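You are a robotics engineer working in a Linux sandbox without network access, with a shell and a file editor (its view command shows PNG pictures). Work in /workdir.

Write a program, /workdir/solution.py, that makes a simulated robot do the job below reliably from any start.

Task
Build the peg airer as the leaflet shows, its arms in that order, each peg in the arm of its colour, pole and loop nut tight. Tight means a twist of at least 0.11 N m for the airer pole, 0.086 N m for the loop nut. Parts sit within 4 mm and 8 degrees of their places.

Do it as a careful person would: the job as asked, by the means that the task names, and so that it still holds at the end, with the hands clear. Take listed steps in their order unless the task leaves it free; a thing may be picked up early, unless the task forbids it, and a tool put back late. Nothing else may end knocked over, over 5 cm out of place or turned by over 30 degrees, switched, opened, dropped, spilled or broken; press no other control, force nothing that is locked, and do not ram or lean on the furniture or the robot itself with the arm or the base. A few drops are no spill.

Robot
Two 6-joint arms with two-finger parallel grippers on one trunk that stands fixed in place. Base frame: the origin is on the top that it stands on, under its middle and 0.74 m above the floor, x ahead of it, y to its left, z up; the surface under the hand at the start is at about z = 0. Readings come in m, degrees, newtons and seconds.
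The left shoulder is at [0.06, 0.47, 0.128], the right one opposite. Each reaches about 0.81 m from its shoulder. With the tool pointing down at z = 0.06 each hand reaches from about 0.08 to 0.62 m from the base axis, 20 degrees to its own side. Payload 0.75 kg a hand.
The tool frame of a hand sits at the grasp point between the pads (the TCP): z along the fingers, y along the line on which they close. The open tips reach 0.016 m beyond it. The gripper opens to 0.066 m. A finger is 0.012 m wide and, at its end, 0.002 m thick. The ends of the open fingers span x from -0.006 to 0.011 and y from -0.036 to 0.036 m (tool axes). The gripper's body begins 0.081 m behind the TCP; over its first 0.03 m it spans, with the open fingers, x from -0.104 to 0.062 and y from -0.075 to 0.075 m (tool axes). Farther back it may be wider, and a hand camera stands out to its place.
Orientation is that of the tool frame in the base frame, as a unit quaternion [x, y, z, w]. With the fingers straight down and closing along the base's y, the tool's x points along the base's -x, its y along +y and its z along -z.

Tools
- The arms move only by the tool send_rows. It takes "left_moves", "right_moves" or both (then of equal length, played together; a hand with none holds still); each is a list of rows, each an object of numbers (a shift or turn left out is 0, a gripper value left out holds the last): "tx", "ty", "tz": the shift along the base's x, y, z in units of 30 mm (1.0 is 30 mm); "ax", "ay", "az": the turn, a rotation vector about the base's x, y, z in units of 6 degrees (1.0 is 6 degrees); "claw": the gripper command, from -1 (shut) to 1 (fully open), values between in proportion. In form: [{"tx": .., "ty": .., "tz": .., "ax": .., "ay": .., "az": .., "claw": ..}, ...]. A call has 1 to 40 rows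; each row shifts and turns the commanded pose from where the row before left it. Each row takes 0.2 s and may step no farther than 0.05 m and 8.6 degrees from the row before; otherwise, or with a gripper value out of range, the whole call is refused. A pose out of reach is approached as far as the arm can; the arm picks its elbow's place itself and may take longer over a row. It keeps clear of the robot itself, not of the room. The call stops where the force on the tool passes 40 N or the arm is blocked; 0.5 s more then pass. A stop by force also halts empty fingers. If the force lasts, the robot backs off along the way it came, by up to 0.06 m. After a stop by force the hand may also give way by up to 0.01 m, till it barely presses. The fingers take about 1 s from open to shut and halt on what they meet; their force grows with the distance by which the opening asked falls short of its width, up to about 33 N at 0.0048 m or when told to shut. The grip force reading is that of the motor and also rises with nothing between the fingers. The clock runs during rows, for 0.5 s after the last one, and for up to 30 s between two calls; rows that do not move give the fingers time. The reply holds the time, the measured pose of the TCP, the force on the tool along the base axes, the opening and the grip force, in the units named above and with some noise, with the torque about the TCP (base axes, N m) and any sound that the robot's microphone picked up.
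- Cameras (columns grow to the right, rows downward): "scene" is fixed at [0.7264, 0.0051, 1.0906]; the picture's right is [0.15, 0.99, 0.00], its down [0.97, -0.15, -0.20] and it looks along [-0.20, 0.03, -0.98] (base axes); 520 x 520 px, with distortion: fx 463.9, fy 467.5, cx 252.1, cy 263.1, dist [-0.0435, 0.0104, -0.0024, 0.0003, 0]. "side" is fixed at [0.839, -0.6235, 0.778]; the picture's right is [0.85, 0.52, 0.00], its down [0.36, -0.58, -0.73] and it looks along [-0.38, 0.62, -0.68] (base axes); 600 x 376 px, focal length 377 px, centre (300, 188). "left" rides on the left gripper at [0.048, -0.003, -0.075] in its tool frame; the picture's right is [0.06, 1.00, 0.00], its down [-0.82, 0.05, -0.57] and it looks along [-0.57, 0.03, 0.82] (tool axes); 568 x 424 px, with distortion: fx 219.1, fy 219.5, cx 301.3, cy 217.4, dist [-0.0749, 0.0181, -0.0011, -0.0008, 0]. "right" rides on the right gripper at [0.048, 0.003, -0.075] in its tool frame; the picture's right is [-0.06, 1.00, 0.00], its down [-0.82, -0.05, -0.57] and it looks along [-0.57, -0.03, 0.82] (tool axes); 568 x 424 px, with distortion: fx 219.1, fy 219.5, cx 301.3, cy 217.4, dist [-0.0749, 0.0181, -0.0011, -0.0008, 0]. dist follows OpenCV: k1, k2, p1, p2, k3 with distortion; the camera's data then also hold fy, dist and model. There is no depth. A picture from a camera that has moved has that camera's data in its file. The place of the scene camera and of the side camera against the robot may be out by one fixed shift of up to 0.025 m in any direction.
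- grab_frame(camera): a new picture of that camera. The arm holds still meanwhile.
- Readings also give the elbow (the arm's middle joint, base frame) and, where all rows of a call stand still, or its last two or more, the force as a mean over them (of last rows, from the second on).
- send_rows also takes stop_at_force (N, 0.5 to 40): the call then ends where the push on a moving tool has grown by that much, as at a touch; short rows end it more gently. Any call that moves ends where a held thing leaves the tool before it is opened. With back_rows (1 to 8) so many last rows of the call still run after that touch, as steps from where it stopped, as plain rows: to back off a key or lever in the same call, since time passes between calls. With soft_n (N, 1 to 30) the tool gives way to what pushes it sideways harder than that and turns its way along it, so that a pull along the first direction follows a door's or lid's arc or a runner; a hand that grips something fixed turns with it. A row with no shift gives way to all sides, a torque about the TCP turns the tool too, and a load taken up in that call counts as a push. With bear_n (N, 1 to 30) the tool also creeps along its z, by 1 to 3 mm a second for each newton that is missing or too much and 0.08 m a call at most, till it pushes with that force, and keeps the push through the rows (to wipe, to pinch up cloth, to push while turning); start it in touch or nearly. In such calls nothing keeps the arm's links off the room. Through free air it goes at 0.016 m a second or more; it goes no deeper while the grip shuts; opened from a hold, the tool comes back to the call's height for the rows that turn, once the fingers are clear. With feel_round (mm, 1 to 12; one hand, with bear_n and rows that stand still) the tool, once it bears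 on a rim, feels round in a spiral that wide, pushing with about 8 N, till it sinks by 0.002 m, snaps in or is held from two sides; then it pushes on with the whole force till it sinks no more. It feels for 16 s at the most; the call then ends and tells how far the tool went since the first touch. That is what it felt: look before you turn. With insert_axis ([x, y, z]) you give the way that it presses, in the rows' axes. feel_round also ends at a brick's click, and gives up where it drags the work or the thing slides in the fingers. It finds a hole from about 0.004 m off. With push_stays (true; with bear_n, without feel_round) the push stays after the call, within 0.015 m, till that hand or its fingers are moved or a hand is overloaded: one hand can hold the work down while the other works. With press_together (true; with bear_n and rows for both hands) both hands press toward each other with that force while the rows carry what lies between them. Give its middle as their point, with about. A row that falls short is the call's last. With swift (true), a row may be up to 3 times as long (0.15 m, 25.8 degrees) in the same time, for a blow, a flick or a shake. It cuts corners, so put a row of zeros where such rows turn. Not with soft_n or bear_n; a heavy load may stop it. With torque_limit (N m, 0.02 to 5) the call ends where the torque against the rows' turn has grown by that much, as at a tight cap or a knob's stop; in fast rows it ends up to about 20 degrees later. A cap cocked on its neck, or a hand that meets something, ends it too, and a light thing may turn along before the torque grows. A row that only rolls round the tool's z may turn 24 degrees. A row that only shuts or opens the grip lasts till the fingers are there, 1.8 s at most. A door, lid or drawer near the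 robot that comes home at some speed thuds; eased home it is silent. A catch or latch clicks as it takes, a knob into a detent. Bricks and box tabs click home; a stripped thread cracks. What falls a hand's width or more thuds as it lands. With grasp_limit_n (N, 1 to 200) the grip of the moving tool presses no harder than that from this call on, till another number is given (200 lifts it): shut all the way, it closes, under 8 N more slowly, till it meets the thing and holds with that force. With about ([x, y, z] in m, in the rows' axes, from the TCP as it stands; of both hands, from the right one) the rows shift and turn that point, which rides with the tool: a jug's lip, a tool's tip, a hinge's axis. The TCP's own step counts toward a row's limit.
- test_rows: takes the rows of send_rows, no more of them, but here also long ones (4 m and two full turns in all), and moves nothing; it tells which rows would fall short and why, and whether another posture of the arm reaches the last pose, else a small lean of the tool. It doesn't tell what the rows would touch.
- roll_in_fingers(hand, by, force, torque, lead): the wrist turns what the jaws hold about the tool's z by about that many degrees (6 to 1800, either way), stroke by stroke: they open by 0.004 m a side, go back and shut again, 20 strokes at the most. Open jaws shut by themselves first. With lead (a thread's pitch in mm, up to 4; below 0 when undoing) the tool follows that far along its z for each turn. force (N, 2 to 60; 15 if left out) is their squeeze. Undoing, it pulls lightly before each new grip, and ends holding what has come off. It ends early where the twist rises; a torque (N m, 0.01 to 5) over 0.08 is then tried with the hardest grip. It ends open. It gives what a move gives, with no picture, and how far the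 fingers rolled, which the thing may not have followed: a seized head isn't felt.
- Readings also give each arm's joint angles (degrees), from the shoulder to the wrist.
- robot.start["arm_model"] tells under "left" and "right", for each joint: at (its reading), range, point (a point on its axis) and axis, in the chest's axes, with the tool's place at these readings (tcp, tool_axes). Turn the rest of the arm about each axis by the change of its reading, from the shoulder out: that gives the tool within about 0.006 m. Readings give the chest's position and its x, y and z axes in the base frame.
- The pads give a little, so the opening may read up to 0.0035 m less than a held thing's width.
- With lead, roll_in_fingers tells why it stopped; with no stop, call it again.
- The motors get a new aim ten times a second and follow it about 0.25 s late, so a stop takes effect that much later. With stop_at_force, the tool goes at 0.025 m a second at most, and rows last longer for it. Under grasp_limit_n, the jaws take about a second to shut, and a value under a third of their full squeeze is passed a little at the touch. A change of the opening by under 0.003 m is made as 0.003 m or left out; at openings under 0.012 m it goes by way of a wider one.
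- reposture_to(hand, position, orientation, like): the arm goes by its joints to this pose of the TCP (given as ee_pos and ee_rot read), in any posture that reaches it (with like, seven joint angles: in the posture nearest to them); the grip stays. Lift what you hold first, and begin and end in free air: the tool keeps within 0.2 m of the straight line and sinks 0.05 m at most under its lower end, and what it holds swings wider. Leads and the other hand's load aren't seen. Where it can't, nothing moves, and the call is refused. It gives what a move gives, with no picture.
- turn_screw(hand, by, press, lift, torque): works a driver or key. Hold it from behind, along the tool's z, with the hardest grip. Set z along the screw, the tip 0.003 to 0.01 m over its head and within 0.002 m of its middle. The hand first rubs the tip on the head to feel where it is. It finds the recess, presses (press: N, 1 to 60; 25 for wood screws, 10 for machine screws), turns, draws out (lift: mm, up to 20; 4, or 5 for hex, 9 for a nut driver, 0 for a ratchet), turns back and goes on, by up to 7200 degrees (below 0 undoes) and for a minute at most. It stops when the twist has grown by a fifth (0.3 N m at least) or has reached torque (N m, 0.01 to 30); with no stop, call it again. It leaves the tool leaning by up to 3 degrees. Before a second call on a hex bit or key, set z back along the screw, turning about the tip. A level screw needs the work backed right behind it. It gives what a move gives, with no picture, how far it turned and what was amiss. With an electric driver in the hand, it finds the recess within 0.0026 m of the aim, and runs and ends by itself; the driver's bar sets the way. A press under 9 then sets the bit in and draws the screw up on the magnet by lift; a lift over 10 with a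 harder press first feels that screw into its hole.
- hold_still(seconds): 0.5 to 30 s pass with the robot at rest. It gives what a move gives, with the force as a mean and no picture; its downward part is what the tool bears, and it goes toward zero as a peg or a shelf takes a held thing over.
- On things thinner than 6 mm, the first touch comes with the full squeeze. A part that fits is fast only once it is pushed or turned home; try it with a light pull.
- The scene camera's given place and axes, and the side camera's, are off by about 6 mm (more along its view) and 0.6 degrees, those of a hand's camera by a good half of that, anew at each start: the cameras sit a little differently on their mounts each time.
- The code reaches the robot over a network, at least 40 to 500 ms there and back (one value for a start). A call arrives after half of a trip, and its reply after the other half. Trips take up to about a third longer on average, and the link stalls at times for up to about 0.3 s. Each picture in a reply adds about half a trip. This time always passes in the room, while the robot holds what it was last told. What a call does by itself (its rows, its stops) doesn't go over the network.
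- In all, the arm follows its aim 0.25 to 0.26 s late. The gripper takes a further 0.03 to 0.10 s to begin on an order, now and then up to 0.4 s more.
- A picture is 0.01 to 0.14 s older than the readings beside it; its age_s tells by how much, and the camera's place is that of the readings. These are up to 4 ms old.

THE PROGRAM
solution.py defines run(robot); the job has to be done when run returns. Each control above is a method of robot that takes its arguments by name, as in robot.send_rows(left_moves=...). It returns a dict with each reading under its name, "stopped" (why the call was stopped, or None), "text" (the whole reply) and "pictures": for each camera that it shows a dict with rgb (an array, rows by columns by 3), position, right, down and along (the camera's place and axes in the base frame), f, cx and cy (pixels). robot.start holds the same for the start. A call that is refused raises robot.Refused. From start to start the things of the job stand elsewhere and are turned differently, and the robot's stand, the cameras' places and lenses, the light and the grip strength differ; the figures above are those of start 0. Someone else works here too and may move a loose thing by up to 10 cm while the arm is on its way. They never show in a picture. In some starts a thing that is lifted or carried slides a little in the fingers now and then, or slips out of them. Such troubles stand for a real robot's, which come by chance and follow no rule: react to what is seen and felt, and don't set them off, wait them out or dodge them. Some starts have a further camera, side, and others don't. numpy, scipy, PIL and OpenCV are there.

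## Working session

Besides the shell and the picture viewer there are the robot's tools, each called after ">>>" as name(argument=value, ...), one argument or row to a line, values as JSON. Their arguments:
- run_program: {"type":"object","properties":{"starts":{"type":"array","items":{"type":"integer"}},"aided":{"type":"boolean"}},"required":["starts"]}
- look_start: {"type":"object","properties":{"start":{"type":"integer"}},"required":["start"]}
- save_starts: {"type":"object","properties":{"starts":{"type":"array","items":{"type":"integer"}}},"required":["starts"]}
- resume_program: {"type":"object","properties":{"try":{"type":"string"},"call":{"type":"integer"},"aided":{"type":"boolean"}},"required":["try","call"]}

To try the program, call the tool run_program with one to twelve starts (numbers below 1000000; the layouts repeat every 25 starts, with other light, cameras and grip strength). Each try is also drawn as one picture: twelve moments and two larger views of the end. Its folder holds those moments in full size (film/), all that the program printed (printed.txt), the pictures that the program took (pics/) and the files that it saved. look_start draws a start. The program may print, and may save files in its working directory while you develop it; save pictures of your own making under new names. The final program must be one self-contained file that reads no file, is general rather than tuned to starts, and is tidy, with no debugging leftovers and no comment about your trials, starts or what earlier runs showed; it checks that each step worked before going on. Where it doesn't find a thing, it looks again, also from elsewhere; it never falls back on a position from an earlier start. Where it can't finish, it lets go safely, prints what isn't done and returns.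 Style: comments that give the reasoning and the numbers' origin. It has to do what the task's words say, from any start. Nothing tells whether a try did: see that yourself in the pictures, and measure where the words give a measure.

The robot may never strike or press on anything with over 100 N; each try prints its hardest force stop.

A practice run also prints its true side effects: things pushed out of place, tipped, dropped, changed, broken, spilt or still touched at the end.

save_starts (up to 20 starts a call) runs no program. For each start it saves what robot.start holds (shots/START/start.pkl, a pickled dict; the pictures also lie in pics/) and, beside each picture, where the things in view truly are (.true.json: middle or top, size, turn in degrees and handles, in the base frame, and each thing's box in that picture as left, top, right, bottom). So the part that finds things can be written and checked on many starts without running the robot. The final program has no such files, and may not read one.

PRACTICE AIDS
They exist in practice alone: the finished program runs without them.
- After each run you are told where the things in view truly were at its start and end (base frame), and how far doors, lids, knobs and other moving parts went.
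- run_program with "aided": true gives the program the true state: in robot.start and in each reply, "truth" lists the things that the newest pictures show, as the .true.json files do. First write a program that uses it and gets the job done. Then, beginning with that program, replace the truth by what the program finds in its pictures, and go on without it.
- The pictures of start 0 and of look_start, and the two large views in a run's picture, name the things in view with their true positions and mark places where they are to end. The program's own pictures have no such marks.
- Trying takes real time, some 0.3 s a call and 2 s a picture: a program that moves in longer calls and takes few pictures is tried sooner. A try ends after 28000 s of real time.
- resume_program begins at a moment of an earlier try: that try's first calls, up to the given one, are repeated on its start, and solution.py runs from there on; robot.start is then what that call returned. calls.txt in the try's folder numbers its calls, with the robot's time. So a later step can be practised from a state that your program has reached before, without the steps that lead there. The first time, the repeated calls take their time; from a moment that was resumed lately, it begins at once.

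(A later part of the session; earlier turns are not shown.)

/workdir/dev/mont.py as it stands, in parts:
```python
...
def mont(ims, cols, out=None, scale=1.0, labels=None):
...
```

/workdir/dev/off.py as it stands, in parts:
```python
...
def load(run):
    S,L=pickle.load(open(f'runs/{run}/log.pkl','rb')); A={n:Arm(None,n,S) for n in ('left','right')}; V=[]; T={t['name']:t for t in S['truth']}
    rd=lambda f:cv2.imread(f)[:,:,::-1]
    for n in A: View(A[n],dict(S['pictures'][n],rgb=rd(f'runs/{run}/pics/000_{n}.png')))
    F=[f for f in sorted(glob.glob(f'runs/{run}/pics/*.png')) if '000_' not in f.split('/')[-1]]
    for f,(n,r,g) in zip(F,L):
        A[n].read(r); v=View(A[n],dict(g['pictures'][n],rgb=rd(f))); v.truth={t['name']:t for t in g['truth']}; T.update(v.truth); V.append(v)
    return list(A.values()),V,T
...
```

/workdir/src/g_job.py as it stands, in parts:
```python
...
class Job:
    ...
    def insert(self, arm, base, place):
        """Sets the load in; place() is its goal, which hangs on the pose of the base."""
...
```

```bash
cd /workdir && cat src/e_find.py dev/hooks.py dev/mk.sh dev/dry.py dev/off.py dev/mont.py; cat /tmp/t.py
```

```text
# ---------------------------------------------------------------- finding things

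CELL = 3 * MM
# How each thing can rest: its pose, the turns about the vertical worth trying, and how far it may tilt (degrees).
RESTS = {
    'foot': [(frame(), [0], 0)],
    'pole': [(frame(Z * 4 * MM), [0], 0.3)],
    'hub': [(frame(Z * 4 * MM), range(0, 72, 9), 0.3)],
    'disc': [(frame(Z * 4 * MM), [0], 0.3)],
    'nut': [(frame(Z * 4 * MM), range(0, 180, 20), 0.3)],
    'arm': [(frame(Z * 6 * MM), range(0, 360, 6), 0.5), (frame(Z * MM, ry(7.5)), range(0, 360, 6), 3)],
    'peg': [(frame(), [0], 0.5), (frame(Z * 8 * MM, ry(85)), range(0, 360, 15), 8)],
    'parts tray': [(frame(), range(-90, 90, 5), 0), (frame(), range(90, 270, 5), 0)],
    'arm tray': [(frame(), range(-90, 90, 5), 0)],
}


def layers(body, views, others, ground):
    """A function of height: how much of the body's colour the views agree on, over each ground cell."""
    images = []
    for view in views:
        clear = np.float32(view.clear)
        for other in others:
            if other is not body and (other.colour == body.colour or other.kind == 'leaflet'):
                C = apply(inv(view.T), other.outline(view)[0])
                C = C[C[:, 2] > 0.03]
                if len(C) > 2:
                    cv2.fillConvexPoly(clear, cv2.convexHull(np.int32(view.pixels(C))), 0)
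        images.append(np.dstack([likeness(body.colour, view.smooth * view.gain) * clear, clear]))

    @functools.cache
    def layer(height):
        total = np.full(ground.shape[:2] + (2,), [0, 0.15])
        for view, image in zip(views, images):
            C = apply(inv(view.T), ground + Z * height)
            total += sample(image, view.pixels(C)) * ((C[..., 2] > 0.03) / (1 + (norm(C) / 0.4) ** 6))[..., None]
        return np.float32(total[..., 0] / total[..., 1])
    return layer


def slices(body, pose):
    """Level slices through a resting body as matched filters: positive in it, negative in a band round it."""
    extent = apply(pose, np.concatenate([solid.edges(X + Z)[0] for solid in body.drawn]))
    n = int(norm(extent[:, :2]).max() / CELL) + 5
    heights = np.arange(2 * MM, extent[:, 2].max(), 7 * MM)
    z, x, y = np.meshgrid(heights, *[np.arange(-n, n + 1) * CELL] * 2, indexing='ij')
    P = apply(inv(pose), np.stack([x, y, z], -1))
    inside = np.zeros(z.shape, np.float32)
    for solid in body.drawn:
        inside[solid.distance(P) < 0] = not isinstance(solid, Pocket)
    grown = lambda cells: np.array([cv2.dilate(level, cv2.getStructuringElement(cv2.MORPH_ELLIPSE, (7, 7))) for level in cells])
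    band = grown(inside) * (1 - np.maximum.accumulate(inside))
    inside *= grown(band)
    return [(h, level) for h, level in zip(heights, inside / inside.sum() - 0.8 * band / band.sum()) if level.any()], n


def find(body, views, others, low, high):
    """Looks for the body between two corners of the table and gives it the best pose; returns its support."""
    x, y = np.meshgrid(np.arange(low[0], high[0], CELL), np.arange(low[1], high[1], CELL), indexing='ij')
    ground = np.dstack([x, y, 0 * x])
    layer = layers(body, views, others, ground)
    guesses = []
    for pose, turns, tilt in RESTS[body.kind]:
        filters, n = slices(body, pose)
        scores = np.array([sum(cv2.filter2D(layer(h), -1, cv2.warpAffine(level, cv2.getRotationMatrix2D((n, n), turn, 1), level.shape),
                                            borderType=cv2.BORDER_REPLICATE) for h, level in filters) for turn in turns])
        for _ in range(3):
            k, i, j = np.unravel_index(scores.argmax(), scores.shape)
            guesses.append((scores[k, i, j], frame(ground[i, j], rz(turns[k])) @ pose, tilt))
            scores[:, norm(ground - ground[i, j]) < 0.02] = -1
    top = max(guess[0] for guess in guesses)
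    best, before = (0, 0, body.T), body.T
    for score, body.T, tilt in guesses:
        if score > max(0.6 * top, 0.05):
            near = sorted((view for view in views if len(body.outline(view, others)[0]) > 12),
                          key=lambda view: norm(view.T[:3, 3] - body.T[:3, 3]))[:7]
            support = fit(body, near, (8, 8, 3 if tilt else 0, tilt, tilt, 8), others)[0]
            best = max(best, (support + 0.5 * score / top, support, body.T), key=lambda b: b[0])
            DBG.append((round(float(score), 2), round(float(support), 2)))
    body.T = best[2] if best[1] > 0.5 else before
    return best[1]


def read_leaflet(points, views):
    """The leaflet as a body, and the arms' colours in its figure from above, anticlockwise."""
    normal, offset = main_plane(points[(abs(points - [0.2, 0, 0.16]) < [0.2, 0.35, 0.13]).all(1)], 60)
    across = unit(np.cross(Z, normal))
    sheet = frame(X * offset / normal[0], np.c_[across, np.cross(normal, across), normal])
    x, y = np.meshgrid(np.arange(-350, 351), np.arange(110))
    pages, sharpness = [], []
    for view in views:
        C = apply(inv(view.T) @ sheet, np.dstack([x, y, 0 * x]) * MM)
        uv = view.pixels(C)
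        seen = view.shows(uv) & (C[..., 2] > 0)
        page = np.float32(np.log(view.colours(uv) + 5))
        pages.append(page - cv2.blur(cv2.dilate(cv2.blur(page, (5, 5)), np.ones((41, 41))), (21, 21)))
        sharpness.append(seen * (view.T[:3, 3] @ normal - offset) / norm(C) ** 2)
    page = np.median(np.take_along_axis(np.array(pages), np.argsort(sharpness, 0)[-3:, ..., None], 0), 0)
    x, y = np.meshgrid(*[np.arange(-39, 40)] * 2)
    out, turn = np.hypot(x, y), np.arctan2(y, x) / DEG + 90
    spokes = (abs(wrap(turn, 72)) * DEG * out < 3) & (abs(out - 29) < 9)
    match = cv2.matchTemplate(np.float32(-page.mean(2)), np.float32(spokes * 0.6 + (out < 16)), cv2.TM_CCOEFF_NORMED)
    _, score, _, (i, j) = cv2.minMaxLoc(match)
    inks = [page[j:j + 79, i:i + 79][spokes & (abs(wrap(turn - 72 * k)) < 36)].mean(0) for k in range(5)]
    hues = np.array([bearing([r - g, g - b]) for r, g, b in inks])
    order = min(itertools.permutations(COLOURS), key=lambda order: norm(wrap(hues - [HUES[c][0] for c in order])))
    note('leaflet', score, j, hues, order)
    if score < 0.6:
        return None, None
    return Body('leaflet', 'paper', sheet @ frame(X * (i + 39 - 350 - 133) * MM)), order

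import pickle, traceback
np.set_printoptions(precision=4, suppress=True, linewidth=400)
DBG=[]; LOG=[]; REC=[]; ST={'clock':0,'truth':{},'G':np.eye(4),'pic':0}
def note(*a):
    s=' '.join(' '.join(str(np.round(x,1 if isinstance(x,np.ndarray) and abs(x).max()>1 else 2) if isinstance(x,(np.ndarray,float)) else x).split()) for x in a)
    LOG.append(f"{ST['clock']:.0f} c{len(REC)} p{ST['pic']} {s}")
MID={'arm':(.068,0,.016),'peg':(0,0,.038),'foot':(0,0,.016),'hub':(0,0,.0185),'disc':(0,0,.006),'nut':(0,0,.025),'pole':(0,0,.076),'parts tray':(0,0,.037),'arm tray':(0,0,.012)}
def true_of(b): return next((t for n,t in ST['truth'].items() if n.endswith(b.kind) and (b.colour not in COLOURS or b.colour in n)),None)
def spy(tag,b):
    if tag=='survey':
        B=[t for t in b.scene.things if t.kind in MID and 'tray' not in t.kind and true_of(t)]
        if B:
            P=np.array([apply(t.T,MID[t.kind]) for t in B])[:,:2]; Q=np.array([true_of(t)['centre'] for t in B])[:,:2]
            p,q=P.mean(0),Q.mean(0); R=rz(np.angle(np.sum(((Q-q)@[1,1j])*np.conj((P-p)@[1,1j])))/DEG); ST['G']=frame(np.r_[q,0]-R@np.r_[p,0],R)
        return
    t=true_of(b)
    if t and t['pic']==ST['pic']: LOG[-1]+=f" | err {((apply(ST['G']@b.T,MID[b.kind])-t['centre'])/MM).round(1).tolist()} tilt {np.arccos(min(b.T[2,2],1))/DEG:.0f}/{t['tilt']}"
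class Recorder:
    def __init__(s,robot): s.r=robot; s.start=robot.start; s.Refused=robot.Refused; s.first=s.strip(robot.start)
    def strip(s,r): return {**r,'pictures':{c:{k:v for k,v in p.items() if k!='rgb'} for c,p in r.get('pictures',{}).items()}}
    def __getattr__(s,n):
        def f(**k):
            r=getattr(s.r,n)(**k); REC.append((n,k,s.strip(r))); ST['clock']=r.get('clock',ST['clock'])
            if n=='grab_frame':
                ST['pic']+=1
                for t in r.get('truth',()): ST['truth'][t['name']]=dict(t,pic=ST['pic'])
            for key in r:
                if 'sound' in key or 'heard' in key: note('SOUND',r[key])
            if ST['clock']>LIMIT: raise RuntimeError('time limit')
            return r
        return f
LIMIT=3000
plain_run=run
def run(robot):
    rec=Recorder(robot)
    try: plain_run(rec)
    except Exception: note(traceback.format_exc()); print(traceback.format_exc()[-300:])
    open('log.txt','w').write('\n'.join(LOG)+'\n'); pickle.dump((rec.first,REC),open('rec.pkl','wb'))
    print([l.split(' ',3)[3] for l in LOG if 'TROUBLE' in l][:4])
#!/bin/sh
cd /workdir; cat src/*.py dev/hooks.py > solution.py; [ -n "$1" ] && echo "LIMIT=$1" >> solution.py; python3 -c "import solution"
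exec(open('/workdir/dev/off.py').read())
import traceback
spy=lambda *a:None
def steer(self,aims,rest=0,most=0): self.aim=aims[-1]; self.q=self.aim.copy(); self.reply['left_moment']=[0,0,.3]
PLAY=PLAY*0
Arm.steer=steer
def jaws(self,w):
    self.width=min(w,OPEN)
    if w==0:
        d,w=min((norm((t.T@g.pose)[:3,3]-apply(self.tool(),PAD)),g.width) for t in J.scene.things for g in GRIPS.get(t.kind,()))
        if d<.01: self.width=w
    return self.width
Arm.jaws=jaws
def seat(self,point,place,rim,floor,*a):
    self.line(shifted(self.tool(),np.r_[place[:2],floor]-apply(self.tool(),point))); return floor
Arm.seat=seat
fit=lambda *a,**k:(1,100)
class V_: pass
def look(self,arm): v=V_(); v.q=arm.q; return v
Job.look=look; Job.see_hub=lambda *a:None
def job(run):
    global J,note
    out=[]; note=lambda *a:out.append(' '.join(str(np.round(x,2)) if isinstance(x,(np.ndarray,float)) else str(x) for x in a)) if a[0].strip() not in ('settle','refit','grip','stroke','mount','drag') else 0
    class R: start=pickle.load(open(f'runs/{run}/log.pkl','rb'))[0]
    J=Job(R); t0=time.time()
    for a,c in zip(J.arms,pickle.load(open(f'cache/{run}.pkl','rb'))[0]): a.cal=c; a.sag=np.zeros(6); a.q=a.aim=PARK.copy()
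    def survey():
        W=pickle.load(open(f'cache/{run}.world','rb')); J.leaflet=Body(*W[0]); J.order=COLOURS
        J.scene.things=[J.leaflet,J.foot,J.disc,J.hub,J.pole,J.nut,*J.trays,*J.bars.values(),*J.pegs.values()]
        for b in J.scene.things: b.T=[w[2] for w in W if w[:2]==(b.kind,b.colour)][0]
    J.survey=survey
    try: J.build(); res='OK'
    except Exception as e: res='FAIL '+(str(e) if isinstance(e,Trouble) else traceback.format_exc()[-500:])
    open(f'cache/{run}.dry','w').write('\n'.join(out))
    short=[o for o in dict.fromkeys(out) if o.startswith(('TROUBLE','direction'))]
    return f'{run[9:]} t{time.time()-t0:.0f} {res} via {sum("via" in o for o in out)} {short}'
runs=[r for r in survey_runs() if len(sys.argv)<2 or r[9:] in sys.argv[1:]]
print('\n'.join(pmap(job,runs)))
import os; os.environ['OMP_NUM_THREADS']=os.environ['OPENBLAS_NUM_THREADS']='1'
import sys,glob,time,json,itertools; sys.path.insert(0,'/workdir/dev'); os.chdir('/workdir')
for _f in sorted(glob.glob('src/*.py'))+['dev/aid.py']: exec(compile(open(_f).read(),_f,'exec'))
from mont import mont
import tr
SC=np.r_[[MM]*3,[DEG]*8,[MM]*3,[DEG]*3]
def survey_runs(): return sorted([d[5:-8] for d in glob.glob('runs/02[7-9]_*/log.pkl')],key=lambda d:int(d.split('start')[1]))
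def load(run):
    S,L=pickle.load(open(f'runs/{run}/log.pkl','rb')); A={n:Arm(None,n,S) for n in ('left','right')}; V=[]; T={t['name']:t for t in S['truth']}
    rd=lambda f:cv2.imread(f)[:,:,::-1]
    for n in A: View(A[n],dict(S['pictures'][n],rgb=rd(f'runs/{run}/pics/000_{n}.png')))
    F=[f for f in sorted(glob.glob(f'runs/{run}/pics/*.png')) if '000_' not in f.split('/')[-1]]
    for f,(n,r,g) in zip(F,L):
        A[n].read(r); v=View(A[n],dict(g['pictures'][n],rgb=rd(f))); v.truth={t['name']:t for t in g['truth']}; T.update(v.truth); V.append(v)
    return list(A.values()),V,T
def cached(run,redo=False):
    A,V,T=load(run); f=f'cache/{run}.pkl'
    if redo or not os.path.exists(f):
        P=calibrate(A,V); pickle.dump(([a.cal for a in A],P),open(f,'wb'))
    C,P=pickle.load(open(f,'rb'))
    for a,c in zip(A,C): a.cal=c
    for v in V: v.place()
    return A,V,T,P
def pmap(f,X):
    import multiprocessing as mp; cv2.setNumThreads(0)
    with mp.get_context('fork').Pool(2) as p: return p.map(f,X,1)
def bodies_from(T):
    B={}
    for n,t in T.items():
        F=frame(t['centre'][:2]+[t['foot_top_z'][0]],rz(t['yaw'])); k=n.split()[-1]; c=n.split()[0]
        if t['tilt']>5 or k=='leaflet': continue
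        if k=='tray': k=n[6:]; c='grey'; F=F@frame(R=rz(-90*(k=='parts tray')))
        if k=='arm': F=F@frame([-.068,0,0])
        if k=='hub': F=F@frame(R=rz(-18))
        B[n]=Body(k,{'foot':'slate','disc':'slate','hub':'white','nut':'white','pole':'white'}.get(k,c),F)
    return B
def rigid(P,Q):
    "2D rigid transform taking P to Q"
    p,q=P[:,:2].mean(0),Q[:,:2].mean(0); a=np.angle(np.sum(((Q[:,:2]-q)@[1,1j])*np.conj((P[:,:2]-p)@[1,1j]))); R=rz(a/DEG)
    return frame(np.r_[q,0]-R@np.r_[p,0],R)
def overlay(v,B,others=(),k=2,box=None):
    im=cv2.resize(v.rgb[:,:,::-1],None,fx=k,fy=k,interpolation=cv2.INTER_CUBIC)
    for b in B:
        for p in v.project(b.outline(v,others)[0]): cv2.circle(im,tuple(np.round(((p+.5)*k-.5)*16).astype(int).tolist()),14,(0,0,0),-1,cv2.LINE_AA,4)
    if box is not None: im=cv2.getRectSubPix(im,(box[1],box[1]),tuple(((v.project(box[0])+.5)*k).tolist()))
    return im
import sys, cv2, numpy as np
def mont(ims, cols, out=None, scale=1.0, labels=None):
    h=max(i.shape[0] for i in ims); w=max(i.shape[1] for i in ims)
    rows=(len(ims)+cols-1)//cols
    M=np.zeros((rows*h,cols*w,3),np.uint8)
    for k,i in enumerate(ims):
        if i.ndim==2: i=cv2.cvtColor(i,cv2.COLOR_GRAY2BGR)
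        M[(k//cols)*h:(k//cols)*h+i.shape[0],(k%cols)*w:(k%cols)*w+i.shape[1]]=i
        if labels: cv2.putText(M,str(labels[k]),((k%cols)*w+3,(k//cols)*h+16),0,0.55,(0,0,255),2)
    if scale!=1: M=cv2.resize(M,None,fx=scale,fy=scale,interpolation=cv2.INTER_AREA if scale<1 else cv2.INTER_CUBIC)
    if out: cv2.imwrite(out,M)
    return M
if __name__=='__main__':
    out=sys.argv[1]; cols=int(sys.argv[2]); sc=float(sys.argv[3])
    mont([cv2.imread(f) for f in sys.argv[4:]],cols,out,sc,[f.split('/')[-1][:-4] for f in sys.argv[4:]])
exec(open('/workdir/dev/off.py').read())
def setup(run):
    class R: start=pickle.load(open(f'runs/{run}/log.pkl','rb'))[0]
    J=Job(R)
    for a,c in zip(J.arms,pickle.load(open(f'cache/{run}.pkl','rb'))[0]): a.cal=c
    W=pickle.load(open(f'cache/{run}.world','rb')); J.leaflet=Body(*W[0]); J.order=COLOURS
    J.scene.things=[J.leaflet,J.foot,J.disc,J.hub,J.pole,J.nut,*J.trays,*J.bars.values(),*J.pegs.values()]
    for b in J.scene.things: b.T=[w[2] for w in W if w[:2]==(b.kind,b.colour)][0]
    return J
```

```bash
cd /workdir && ls runs/030_start118 | head; wc -l runs/030_start118/log.txt; grep -n "mount" runs/030_start118/log.txt | cut -c1-80
```

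```text
calls.txt
film
film.png
log.txt
pics
printed.txt
rec.pkl
solution.py
293 runs/030_start118/log.txt
17:189 c93 p28 mount white pole
31:255 c148 p32 mount white pole
50:382 c255 p36 mount white hub
64:458 c320 p41 mount red arm
80:542 c369 p47 mount yellow arm
99:680 c451 p58 mount green arm
115:771 c507 p64 mount blue arm
131:854 c557 p70 mount pink arm
145:901 c590 p75 mount slate disc
160:974 c648 p80 mount slate disc
174:1015 c686 p85 mount white nut
214:1217 c846 p90 mount red peg
228:1329 c942 p95 mount yellow peg
242:1402 c1001 p100 mount green peg
257:1477 c1066 p105 mount green peg
263:1496 c1078 p106 mount green peg
269:1520 c1088 p107 mount green peg
284:1573 c1129 p112 mount green peg
289:1765 c1191 p137 mount green peg
293:1805 c1203 p141 Traceback (most recent call last): File "solution.py", line 
```

```bash
cd /workdir && sed -n 145,262p runs/030_start118/log.txt | cut -c1-260
```

```text
901 c590 p75 mount slate disc
901 c590 p75 direct slate disc 6.28 5 (0.008, False) 0
916 c594 p76 refit slate disc 0.65 46 [-0.03 0.24 0.15 0.01 -0.01 0. ] | err [1.0, 0.0, 1.1] tilt 0/0
928 c605 p76 settle 9 [-0.1 0.4 -1.9]
929 c606 p76 grip slate disc 52.4
938 c610 p77 refit slate disc 0.42 35 [-0.85 -0.01 -0.3 -0.01 0.94 0. ] | err [1.2, -0.9, 0.7] tilt 0/0
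938 c610 p77 refit white hub 0.64 40 [ 0.14 0.05 -0. -0. 0. 0.59] | err [0.7, -0.3, -0.1] tilt 0/0
954 c625 p77 settle 13 [-0.1 -0.3 -1.6]
954 c626 p78 refit slate disc 0.39 36 [-0.79 0.03 -0.13 0.03 0.67 -0.01] | err [0.6, -0.6, 0.6] tilt 0/0
954 c626 p78 refit white hub 0.68 33 [-0.34 0.04 0. -0. -0. 0.12] | err [0.4, -0.3, -0.1] tilt 0/0
954 c626 p78 settle 0 [ 0.3 -0.3 -1.6]
968 c641 p78 seat 15 [0.5, -0.2, -0.1, 0.0] [-0.1, 1.5, -0.5, 0.0] [0.2, 1.4, -2.3, 0.0] .. [1.7, -0.1, -5.5, 0.0] [-0.4, -0.3, -17.7, 0.0] [-0.3, 0.0, -18.6, 1.5] [0.2, -0.1, -19.0, 1.8] [0.5, 0.7, -22.6, 0.0] floor -23.0
969 c643 p79 refit slate disc 0.42 33 [-0.7 0. -0.2 0. 1.3 -0. ] | err [0.1, -0.6, 0.1] tilt 2/3
974 c648 p80 refit slate disc 0.47 46 [ 0.4 -0.1 1.8 0.1 -0. -0. ] | err [-0.6, -0.4, 0.0] tilt 0/1
974 c648 p80 TROUBLE the slate disc is not in its place
974 c648 p80 mount slate disc
974 c648 p80 direct slate disc 6.44 5 (0.008, False) 0
979 c651 p81 refit slate disc 0.59 46 [ 1.7 -0.9 0. -0. 0. 0. ] | err [1.0, -1.3, 0.0] tilt 0/1
985 c656 p81 settle 3 [ 0.06 -0.62 -0.32]
987 c657 p81 grip slate disc 51.3
993 c661 p82 refit slate disc 0.5 37 [-1. -0. -0.2 0. 1.5 -0. ] | err [0.2, -2.1, 0.2] tilt 1/0
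993 c661 p82 refit white hub 0.64 39 [ 0.06 0.03 0.01 0. -0. 0.03] | err [0.5, -0.2, -0.1] tilt 0/0
999 c666 p82 settle 4 [0.5 0.2 1.1]
999 c667 p83 refit slate disc 0.45 35 [-0.8 -0. 0.1 0.1 1.8 -0. ] | err [-0.1, -2.2, 0.3] tilt 0/1
999 c667 p83 refit white hub 0.65 35 [-0. 0.2 0. 0. -0. -0.11] | err [0.5, -0.0, -0.1] tilt 0/0
999 c667 p83 settle 0 [ 0.5 -0. 1.1]
1009 c679 p83 seat 12 [-0.5, -0.7, 0.5, 0.0] [-0.5, 0.2, -1.0, 0.0] [-0.5, 0.5, -3.1, 0.0] .. [0.0, -0.4, -4.6, 0.0] [-0.0, -0.3, -17.0, 0.0] [0.1, -0.0, -22.5, 0.0] [0.1, -0.7, -23.7, 0.0] floor -23.0
1010 c681 p84 refit slate disc 0.48 35 [-0.4 -0. -0.1 -0. 1.5 0. ] | err [-0.1, -1.7, -0.4] tilt 2/2
1015 c686 p85 refit slate disc 0.51 46 [ 1. -0.7 1.8 0.3 0.3 -0.1] | err [0.5, -1.9, 1.8] tilt 0/0
1015 c686 p85 mount white nut
1015 c686 p85 direct white nut 7.42 5 (0.008, False) 0
1026 c689 p86 refit white nut 0.91 52 [-0.7 1. 0.1 -0. -0. 0. ] | err [-0.1, 0.6, 0.7] tilt 0/0
1030 c691 p86 settle 0 [0.1 0.1 1.7]
1031 c692 p86 grip white nut 24.6
1040 c696 p87 refit white nut 0.63 44 [-0.13 0.05 0.14 0.02 0.26 -0.04] | err [1.3, -1.1, -0.9] tilt 1/0
1040 c696 p87 refit slate disc 0.53 31 [ 0.88 0.36 0.01 -0. 0. -0.01] | err [1.4, -1.6, 1.8] tilt 0/0
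1045 c700 p87 settle 3 [ 0.4 -0.2 1.6]
1045 c701 p88 refit white nut 0.68 45 [-0.05 0.01 -0.1 0.06 0.55 0.02] | err [1.9, -0.8, -0.2] tilt 0/1
1045 c701 p88 refit slate disc 0.47 29 [ 0.51 0. 0. 0. 0. -0. ] | err [1.4, -1.6, 1.8] tilt 0/0
1045 c701 p88 settle 0 [ 0.4 -0.2 1.7]
1052 c709 p88 seat 8 [0.4, -0.2, 5.4, 0.0] [0.6, 0.2, 0.7, 0.0] [0.2, 0.4, -1.1, 0.0] .. [0.4, 0.3, -1.1, 0.0] [-0.7, -0.1, -6.1, 0.0] [-0.7, 0.2, -6.2, 0.0] floor -6.0
1053 c711 p89 refit white nut 0.68 45 [ 0.01 0. -0.29 0.14 0.29 0.06] | err [1.0, -1.1, 0.0] tilt 2/0
1058 c716 p90 refit white nut 0.9 55 [-0.6 -0. 1.1 0.1 -0. -0.8] | err [1.7, -0.6, 1.1] tilt 0/0
1066 c721 p90 settle 2 [-0.2 -0.1 -1.1]
1072 c727 p90 stroke 23.2 [-4.9 -2.2 -1.5] [0.09, 0.1, 0.07, 0.04]
1078 c731 p90 settle 1 [-0.3 -0.9 -1. ]
1085 c737 p90 stroke 23.2 [-2.3 -3.8 2.7] [0.04, 0.0, 0.09, 0.1]
1089 c740 p90 settle 0 [-0.19 0.07 0.15]
1096 c746 p90 stroke 23.2 [-2.6 -3.9 0.6] [0.03, 0.08, 0.05, 0.1]
1100 c749 p90 settle 0 [-0.36 -0.55 -0.2 ]
1107 c755 p90 stroke 23.2 [-3.4 -4. -0.8] [0.01, 0.07, 0.05, 0.0]
1112 c758 p90 settle 0 [-0.47 -0.63 0.39]
1118 c764 p90 stroke 23.2 [-3.4 -4.2 -0.4] [0.04, 0.1, 0.06, 0.04]
1123 c767 p90 settle 0 [-0.7 -0.6 -2. ]
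1129 c773 p90 stroke 23.2 [-3.1 -4.1 -2.6] [0.0, 0.07, 0.06, 0.04]
1136 c778 p90 settle 2 [-0.84 -0.39 -0.82]
1142 c784 p90 stroke 23.2 [-2.9 -4. 0.3] [0.0, 0.02, 0.05, 0.08]
1147 c787 p90 settle 0 [ 0.2 0.27 -0.17]
1153 c793 p90 stroke 23.5 [-3.1 -4.1 0.2] [0.05, 0.06, 0.0, 0.05]
1158 c796 p90 settle 0 [-0.2 -0.1 2.3]
1164 c802 p90 stroke 24.6 [-3.3 -4.1 3.1] [0.03, 0.04, 0.01, 0.03]
1170 c806 p90 settle 1 [-0. -0.5 -2. ]
1177 c812 p90 stroke 23.2 [-3.5 -2.7 -1.4] [0.02, 0.05, 0.05, 0.04]
1181 c815 p90 settle 0 [-0.15 -0.15 0.49]
1187 c821 p90 stroke 23.5 [-4.7 -3.1 -2. ] [0.03, 0.12, 0.1, 0.07]
1193 c825 p90 settle 1 [ 0.2 -0.6 -1.4]
1199 c831 p90 stroke 23.5 [-4.5 -3. -2.3] [0.1, 0.06, 0.06, 0.08]
1207 c837 p90 settle 3 [-0.67 0.13 -0.98]
1213 c843 p90 stroke 23.8 [-3.4 -1. -2. ] [0.22, 0.19, 0.23, 0.39]
1217 c846 p90 mount red peg
1217 c846 p90 direct red peg 3.38 40 (0.008, False) 0
1229 c849 p91 refit red peg 0.81 48 [ 0.53 0.22 -0.05 -0. 0. -0. ] | err [0.5, 0.1, -0.3] tilt 0/0
1234 c852 p91 settle 1 [-0.6 -0.1 -1.1]
1235 c853 p91 grip red peg 24.6
1245 c857 p92 refit red peg 0.65 57 [-1. -0.2 -1.3 0.3 0.9 -0.3] | err [0.1, -0.5, 0.8] tilt 2/1
1245 c857 p92 refit red arm 0.41 58 [ 1.6 -0.5 0. -0. -0. 0.8] | err [0.8, -3.2, -4.9] tilt 2/0
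1250 c862 p92 settle 4 [0.41 0.41 0.45]
1250 c863 p93 refit red peg 0.6 57 [-0.13 0.06 0.02 0.11 0.23 -0.1 ] | err [0.3, 0.1, 1.5] tilt 0/1
1250 c863 p93 refit red arm 0.34 56 [ 1.9 -0.4 0. -0. -0. 0.6] | err [0.8, -3.2, -4.9] tilt 2/0
1250 c863 p93 settle 0 [0.22 0.44 0.52]
1322 c935 p93 seat 72 [0.3, 0.2, 2.3, 0.0] [-1.1, 1.2, -1.0, 0.0] [-0.6, 0.6, -3.3, 0.0] .. [-0.2, 0.3, -6.9, 0.0] [0.1, -0.2, -13.6, 0.0] [0.2, -0.5, -22.1, 0.0] [-0.1, -0.1, -27.1, 0.0] [0.8, -0.7, -36.7, 0.0] [0.0, -0.0, -48.9, 0.0] [0.0, 0.1, -51.1, 1.5] [
1323 c937 p94 refit red peg 0.55 48 [ 0.32 0.14 -0.36 -0.26 0.08 0.22] | err [0.3, -0.9, 1.1] tilt 4/3
1329 c942 p95 refit red peg 0.58 52 [ 0.5 0.3 1.7 -1.8 2.4 -0. ] | err [1.1, -3.1, -2.4] tilt 3/3
1329 c942 p95 mount yellow peg
1329 c942 p95 direct yellow peg 3.23 16 (0.008, False) 0
1338 c945 p96 refit yellow peg 0.74 60 [ 0.17 -0.18 0.02 0.04 -0.01 -0.02] | err [0.3, -0.2, -0.0] tilt 0/0
1342 c947 p96 settle 0 [-0.45 0.19 0.3 ]
1344 c948 p96 grip yellow peg 24.6
1354 c952 p97 refit yellow peg 0.54 52 [-0.57 0.04 -0.63 -0.34 0.99 0.1 ] | err [1.2, -0.6, 0.1] tilt 1/2
1354 c952 p97 refit yellow arm 0.4 65 [-0.9 -0.6 0. 0. -0. 3.5] | err [3.9, -3.2, -2.8] tilt 3/0
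1358 c955 p97 settle 2 [0.38 0.33 0.41]
1358 c956 p98 refit yellow peg 0.58 52 [ 0.07 0. -0.19 -0.26 -0.42 0.08] | err [0.8, -0.8, 0.7] tilt 1/1
1358 c956 p98 refit yellow arm 0.5 69 [-1.2 -0.5 0. 0. -0. 3.2] | err [-0.7, -2.0, -2.8] tilt 3/0
1359 c957 p98 settle 0 [ 0.23 0.12 -0.13]
1396 c994 p98 seat 37 [-0.3, -0.6, 1.3, 0.0] [-0.3, -0.5, 0.2, 0.0] [-0.8, -0.3, -1.9, 0.0] .. [-0.6, -0.6, -5.2, 0.0] [-0.4, 1.1, -29.6, 0.0] [-0.5, 1.1, -49.7, 0.0] [-0.2, 0.4, -49.9, 0.0] [1.5, -0.6, -50.7, 2.0] [-0.2, 1.0, -53.4, 1.5] [0.1, 0.6, -55.2, 2.2
1397 c996 p99 refit yellow peg 0.54 41 [ 0.1 -0.1 0.4 0.2 -1.3 -0.1] | err [0.7, -1.1, -0.0] tilt 4/5
1402 c1001 p100 refit yellow peg 0.57 44 [ 0.1 -0.2 0.8 0. 1.1 -0. ] | err [1.1, -2.7, -3.2] tilt 1/5
1402 c1001 p100 mount green peg
1402 c1001 p100 direct green peg 3.55 16 (0.008, False) 0
1410 c1004 p101 refit green peg 0.8 61 [ 0.69 -0.6 -0. -0.1 0.01 -0.08] | err [1.2, -0.9, -1.1] tilt 0/0
1422 c1014 p101 settle 8 [-0.4 -0.1 -1.2]
1423 c1015 p101 grip green peg 24.3
1432 c1019 p102 refit green peg 0.6 50 [-0.6 0. -0.3 0. 1.1 -0. ] | err [1.7, -1.2, -0.9] tilt 1/1
1432 c1019 p102 refit green arm 0.62 71 [ 1.3 -1.4 0. 0. 0. 2.7] | err [0.5, -0.7, -3.0] tilt 1/0
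1436 c1022 p102 settle 2 [-0.12 -0.44 0.6 ]
1436 c1023 p103 refit green peg 0.68 48 [-0.3 -0.18 0.26 0.35 -0.87 -0.1 ] | err [1.5, -1.5, -0.6] tilt 1/0
1436 c1023 p103 refit green arm 0.56 73 [ 0.25 -0.05 0.01 0. 0.01 0.06] | err [0.7, -0.8, -3.0] tilt 1/0
1438 c1024 p103 settle 1 [ 0. -0.2 -1.2]
1471 c1059 p103 seat 35 [0.0, -0.1, 3.0, 0.0] [0.1, -0.3, 1.2, 0.0] [0.2, 0.2, -1.0, 0.0] .. [0.1, -0.1, -2.9, 0.0] [-0.0, -0.3, -17.2, 0.0] [-0.2, 0.8, -29.0, 0.0] [-0.1, 0.4, -39.2, 0.0] [-0.2, -0.1, -51.1, 0.0] [-0.3, 0.4, -53.6, 1.5] [-0.5, 0.3, -54.6, 1.5
1472 c1061 p104 refit green peg 0.56 38 [-0.02 -0.03 -0.02 0.22 0.08 -0.06] | err [1.6, -1.2, -0.8] tilt 5/6
1477 c1066 p105 refit green peg 0.44 45 [-0.1 -0.4 1. 2.5 -0.5 0. ] | err [4.3, 0.5, -5.0] tilt 0/6
1477 c1066 p105 TROUBLE the green peg is not in its place
1477 c1066 p105 mount green peg
1477 c1066 p105 direct green peg 4.3 8 (0.008, False) 0
1484 c1069 p106 refit green peg 0.53 40 [-0.2 -3.5 0. -0. -0. -0. ] | err [4.1, -3.0, -5.0] tilt 0/6
1490 c1074 p106 settle 3 [ 0.14 -0.36 0.46]
1492 c1075 p106 grip green peg 29.7
1492 c1075 p106 TROUBLE the fingers missed the green peg
```

View /workdir/runs/030_start118/film.png

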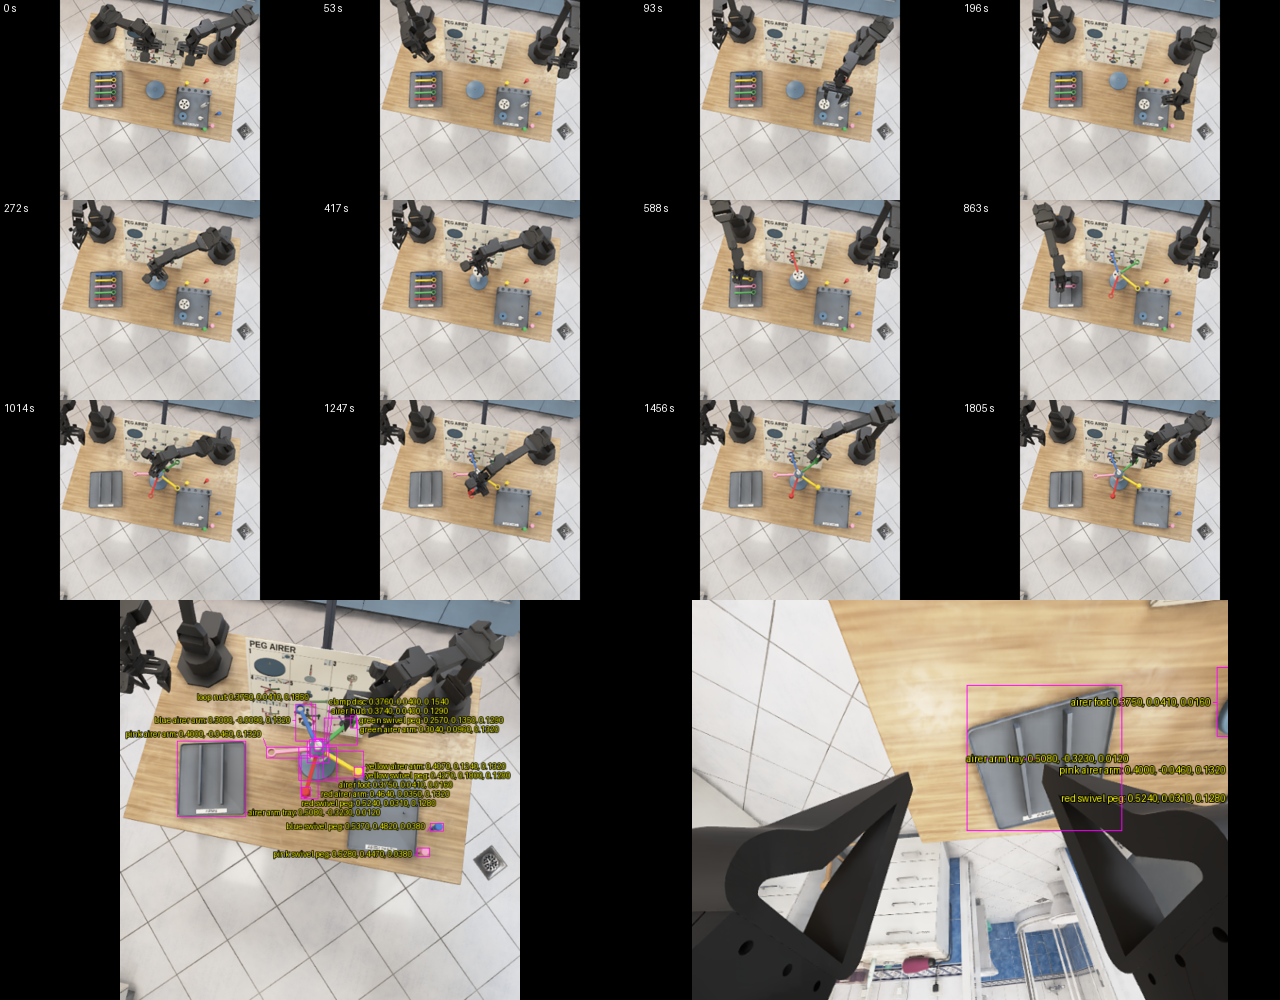

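```bash
cd /workdir && ls runs/030_start118/pics | grep png | sed -n 95,112p | tr '\n' ' '; python3 - <<'E'
import pickle
f,R=pickle.load(open('runs/030_start118/rec.pkl','rb'))
k=0
for n,a,r in R:
    if n=='grab_frame':
        k+=1
        if k in (94,95,99,100,104,105,112):
            for t in r['truth']:
                if 'peg' in t['name'] and t['centre'][2]>.08: print(k,t)
E
ls v | head -100
```

```text
394_right.png 399_right.png 409_right.png 414_right.png 417_right.png 419_right.png 422_right.png 424_right.png 428_right.png 437_right.png 454_right.png 480_right.png 485_right.png 495_right.png 499_right.png 509_right.png 520_right.png 539_right.png 94 {'name': 'red swivel peg', 'centre': [0.524, 0.02, 0.128], 'size': [0.026, 0.026, 0.076], 'yaw': -132.0, 'tilt': 3, 'foot_top_z': [0.089, 0.167]}
95 {'name': 'red swivel peg', 'centre': [0.524, 0.019, 0.128], 'size': [0.026, 0.026, 0.076], 'yaw': -132.0, 'tilt': 3, 'foot_top_z': [0.089, 0.167]}
99 {'name': 'red swivel peg', 'centre': [0.524, 0.021, 0.128], 'size': [0.026, 0.026, 0.076], 'yaw': -131.0, 'tilt': 3, 'foot_top_z': [0.089, 0.167]}
99 {'name': 'yellow swivel peg', 'centre': [0.436, 0.175, 0.129], 'size': [0.026, 0.026, 0.076], 'yaw': 118.0, 'tilt': 5, 'foot_top_z': [0.09, 0.168]}
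100 {'name': 'red swivel peg', 'centre': [0.524, 0.021, 0.128], 'size': [0.026, 0.026, 0.076], 'yaw': -131.0, 'tilt': 3, 'foot_top_z': [0.089, 0.167]}
100 {'name': 'yellow swivel peg', 'centre': [0.436, 0.175, 0.128], 'size': [0.026, 0.026, 0.076], 'yaw': 117.0, 'tilt': 5, 'foot_top_z': [0.088, 0.167]}
104 {'name': 'red swivel peg', 'centre': [0.524, 0.021, 0.128], 'size': [0.026, 0.026, 0.076], 'yaw': -131.0, 'tilt': 3, 'foot_top_z': [0.089, 0.167]}
104 {'name': 'yellow swivel peg', 'centre': [0.436, 0.176, 0.128], 'size': [0.026, 0.026, 0.076], 'yaw': 118.0, 'tilt': 5, 'foot_top_z': [0.088, 0.167]}
104 {'name': 'green swivel peg', 'centre': [0.262, 0.137, 0.127], 'size': [0.026, 0.026, 0.076], 'yaw': 162.0, 'tilt': 6, 'foot_top_z': [0.088, 0.167]}
105 {'name': 'red swivel peg', 'centre': [0.525, 0.023, 0.128], 'size': [0.026, 0.026, 0.076], 'yaw': -131.0, 'tilt': 3, 'foot_top_z': [0.089, 0.167]}
105 {'name': 'yellow swivel peg', 'centre': [0.435, 0.176, 0.128], 'size': [0.026, 0.026, 0.076], 'yaw': 118.0, 'tilt': 5, 'foot_top_z': [0.088, 0.167]}
105 {'name': 'green swivel peg', 'centre': [0.261, 0.136, 0.129], 'size': [0.026, 0.026, 0.076], 'yaw': 162.0, 'tilt': 6, 'foot_top_z': [0.089, 0.168]}
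112 {'name': 'red swivel peg', 'centre': [0.524, 0.031, 0.128], 'size': [0.026, 0.026, 0.076], 'yaw': -128.0, 'tilt': 3, 'foot_top_z': [0.089, 0.167]}
112 {'name': 'yellow swivel peg', 'centre': [0.427, 0.18, 0.128], 'size': [0.026, 0.026, 0.076], 'yaw': 121.0, 'tilt': 5, 'foot_top_z': [0.088, 0.167]}
112 {'name': 'green swivel peg', 'centre': [0.257, 0.135, 0.129], 'size': [0.026, 0.026, 0.076], 'yaw': 92.0, 'tilt': 7, 'foot_top_z': [0.09, 0.169]}
a.png
b.png
l0.png
l25.png
l50.png
left.png
right.png
scenes.png
side0.png
```

```bash
cd /workdir && cat > dev/pics.py <<'E'
import sys,glob; sys.path.insert(0,'/workdir/dev')
from mont import *
def picfiles(run):
    F=[f for f in glob.glob(f'/workdir/runs/{run}/pics/*.png') if not f.split('/')[-1].startswith('000_')]
    return [None]+sorted(F,key=lambda f:int(f.split('/')[-1].split('_')[0]))
if __name__=='__main__':
    # run crop(x0,y0,x1,y1 or -) scale cols pics...
    run,crop,sc,cols,*ks=sys.argv[1:]; F=picfiles(run)
    c=[0,0,999,999] if crop=='-' else list(map(int,crop.split(',')))
    mont([cv2.resize(cv2.imread(F[int(k)])[c[1]:c[3],c[0]:c[2]],None,fx=float(sc),fy=float(sc),interpolation=cv2.INTER_CUBIC if float(sc)>1 else cv2.INTER_AREA) for k in ks],int(cols),'/workdir/v/a.png',1,ks)
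E
python3 dev/pics.py 030_start118 180,40,420,300 2 3 93 94 95 99 104 105
```

```text
(no output)
```

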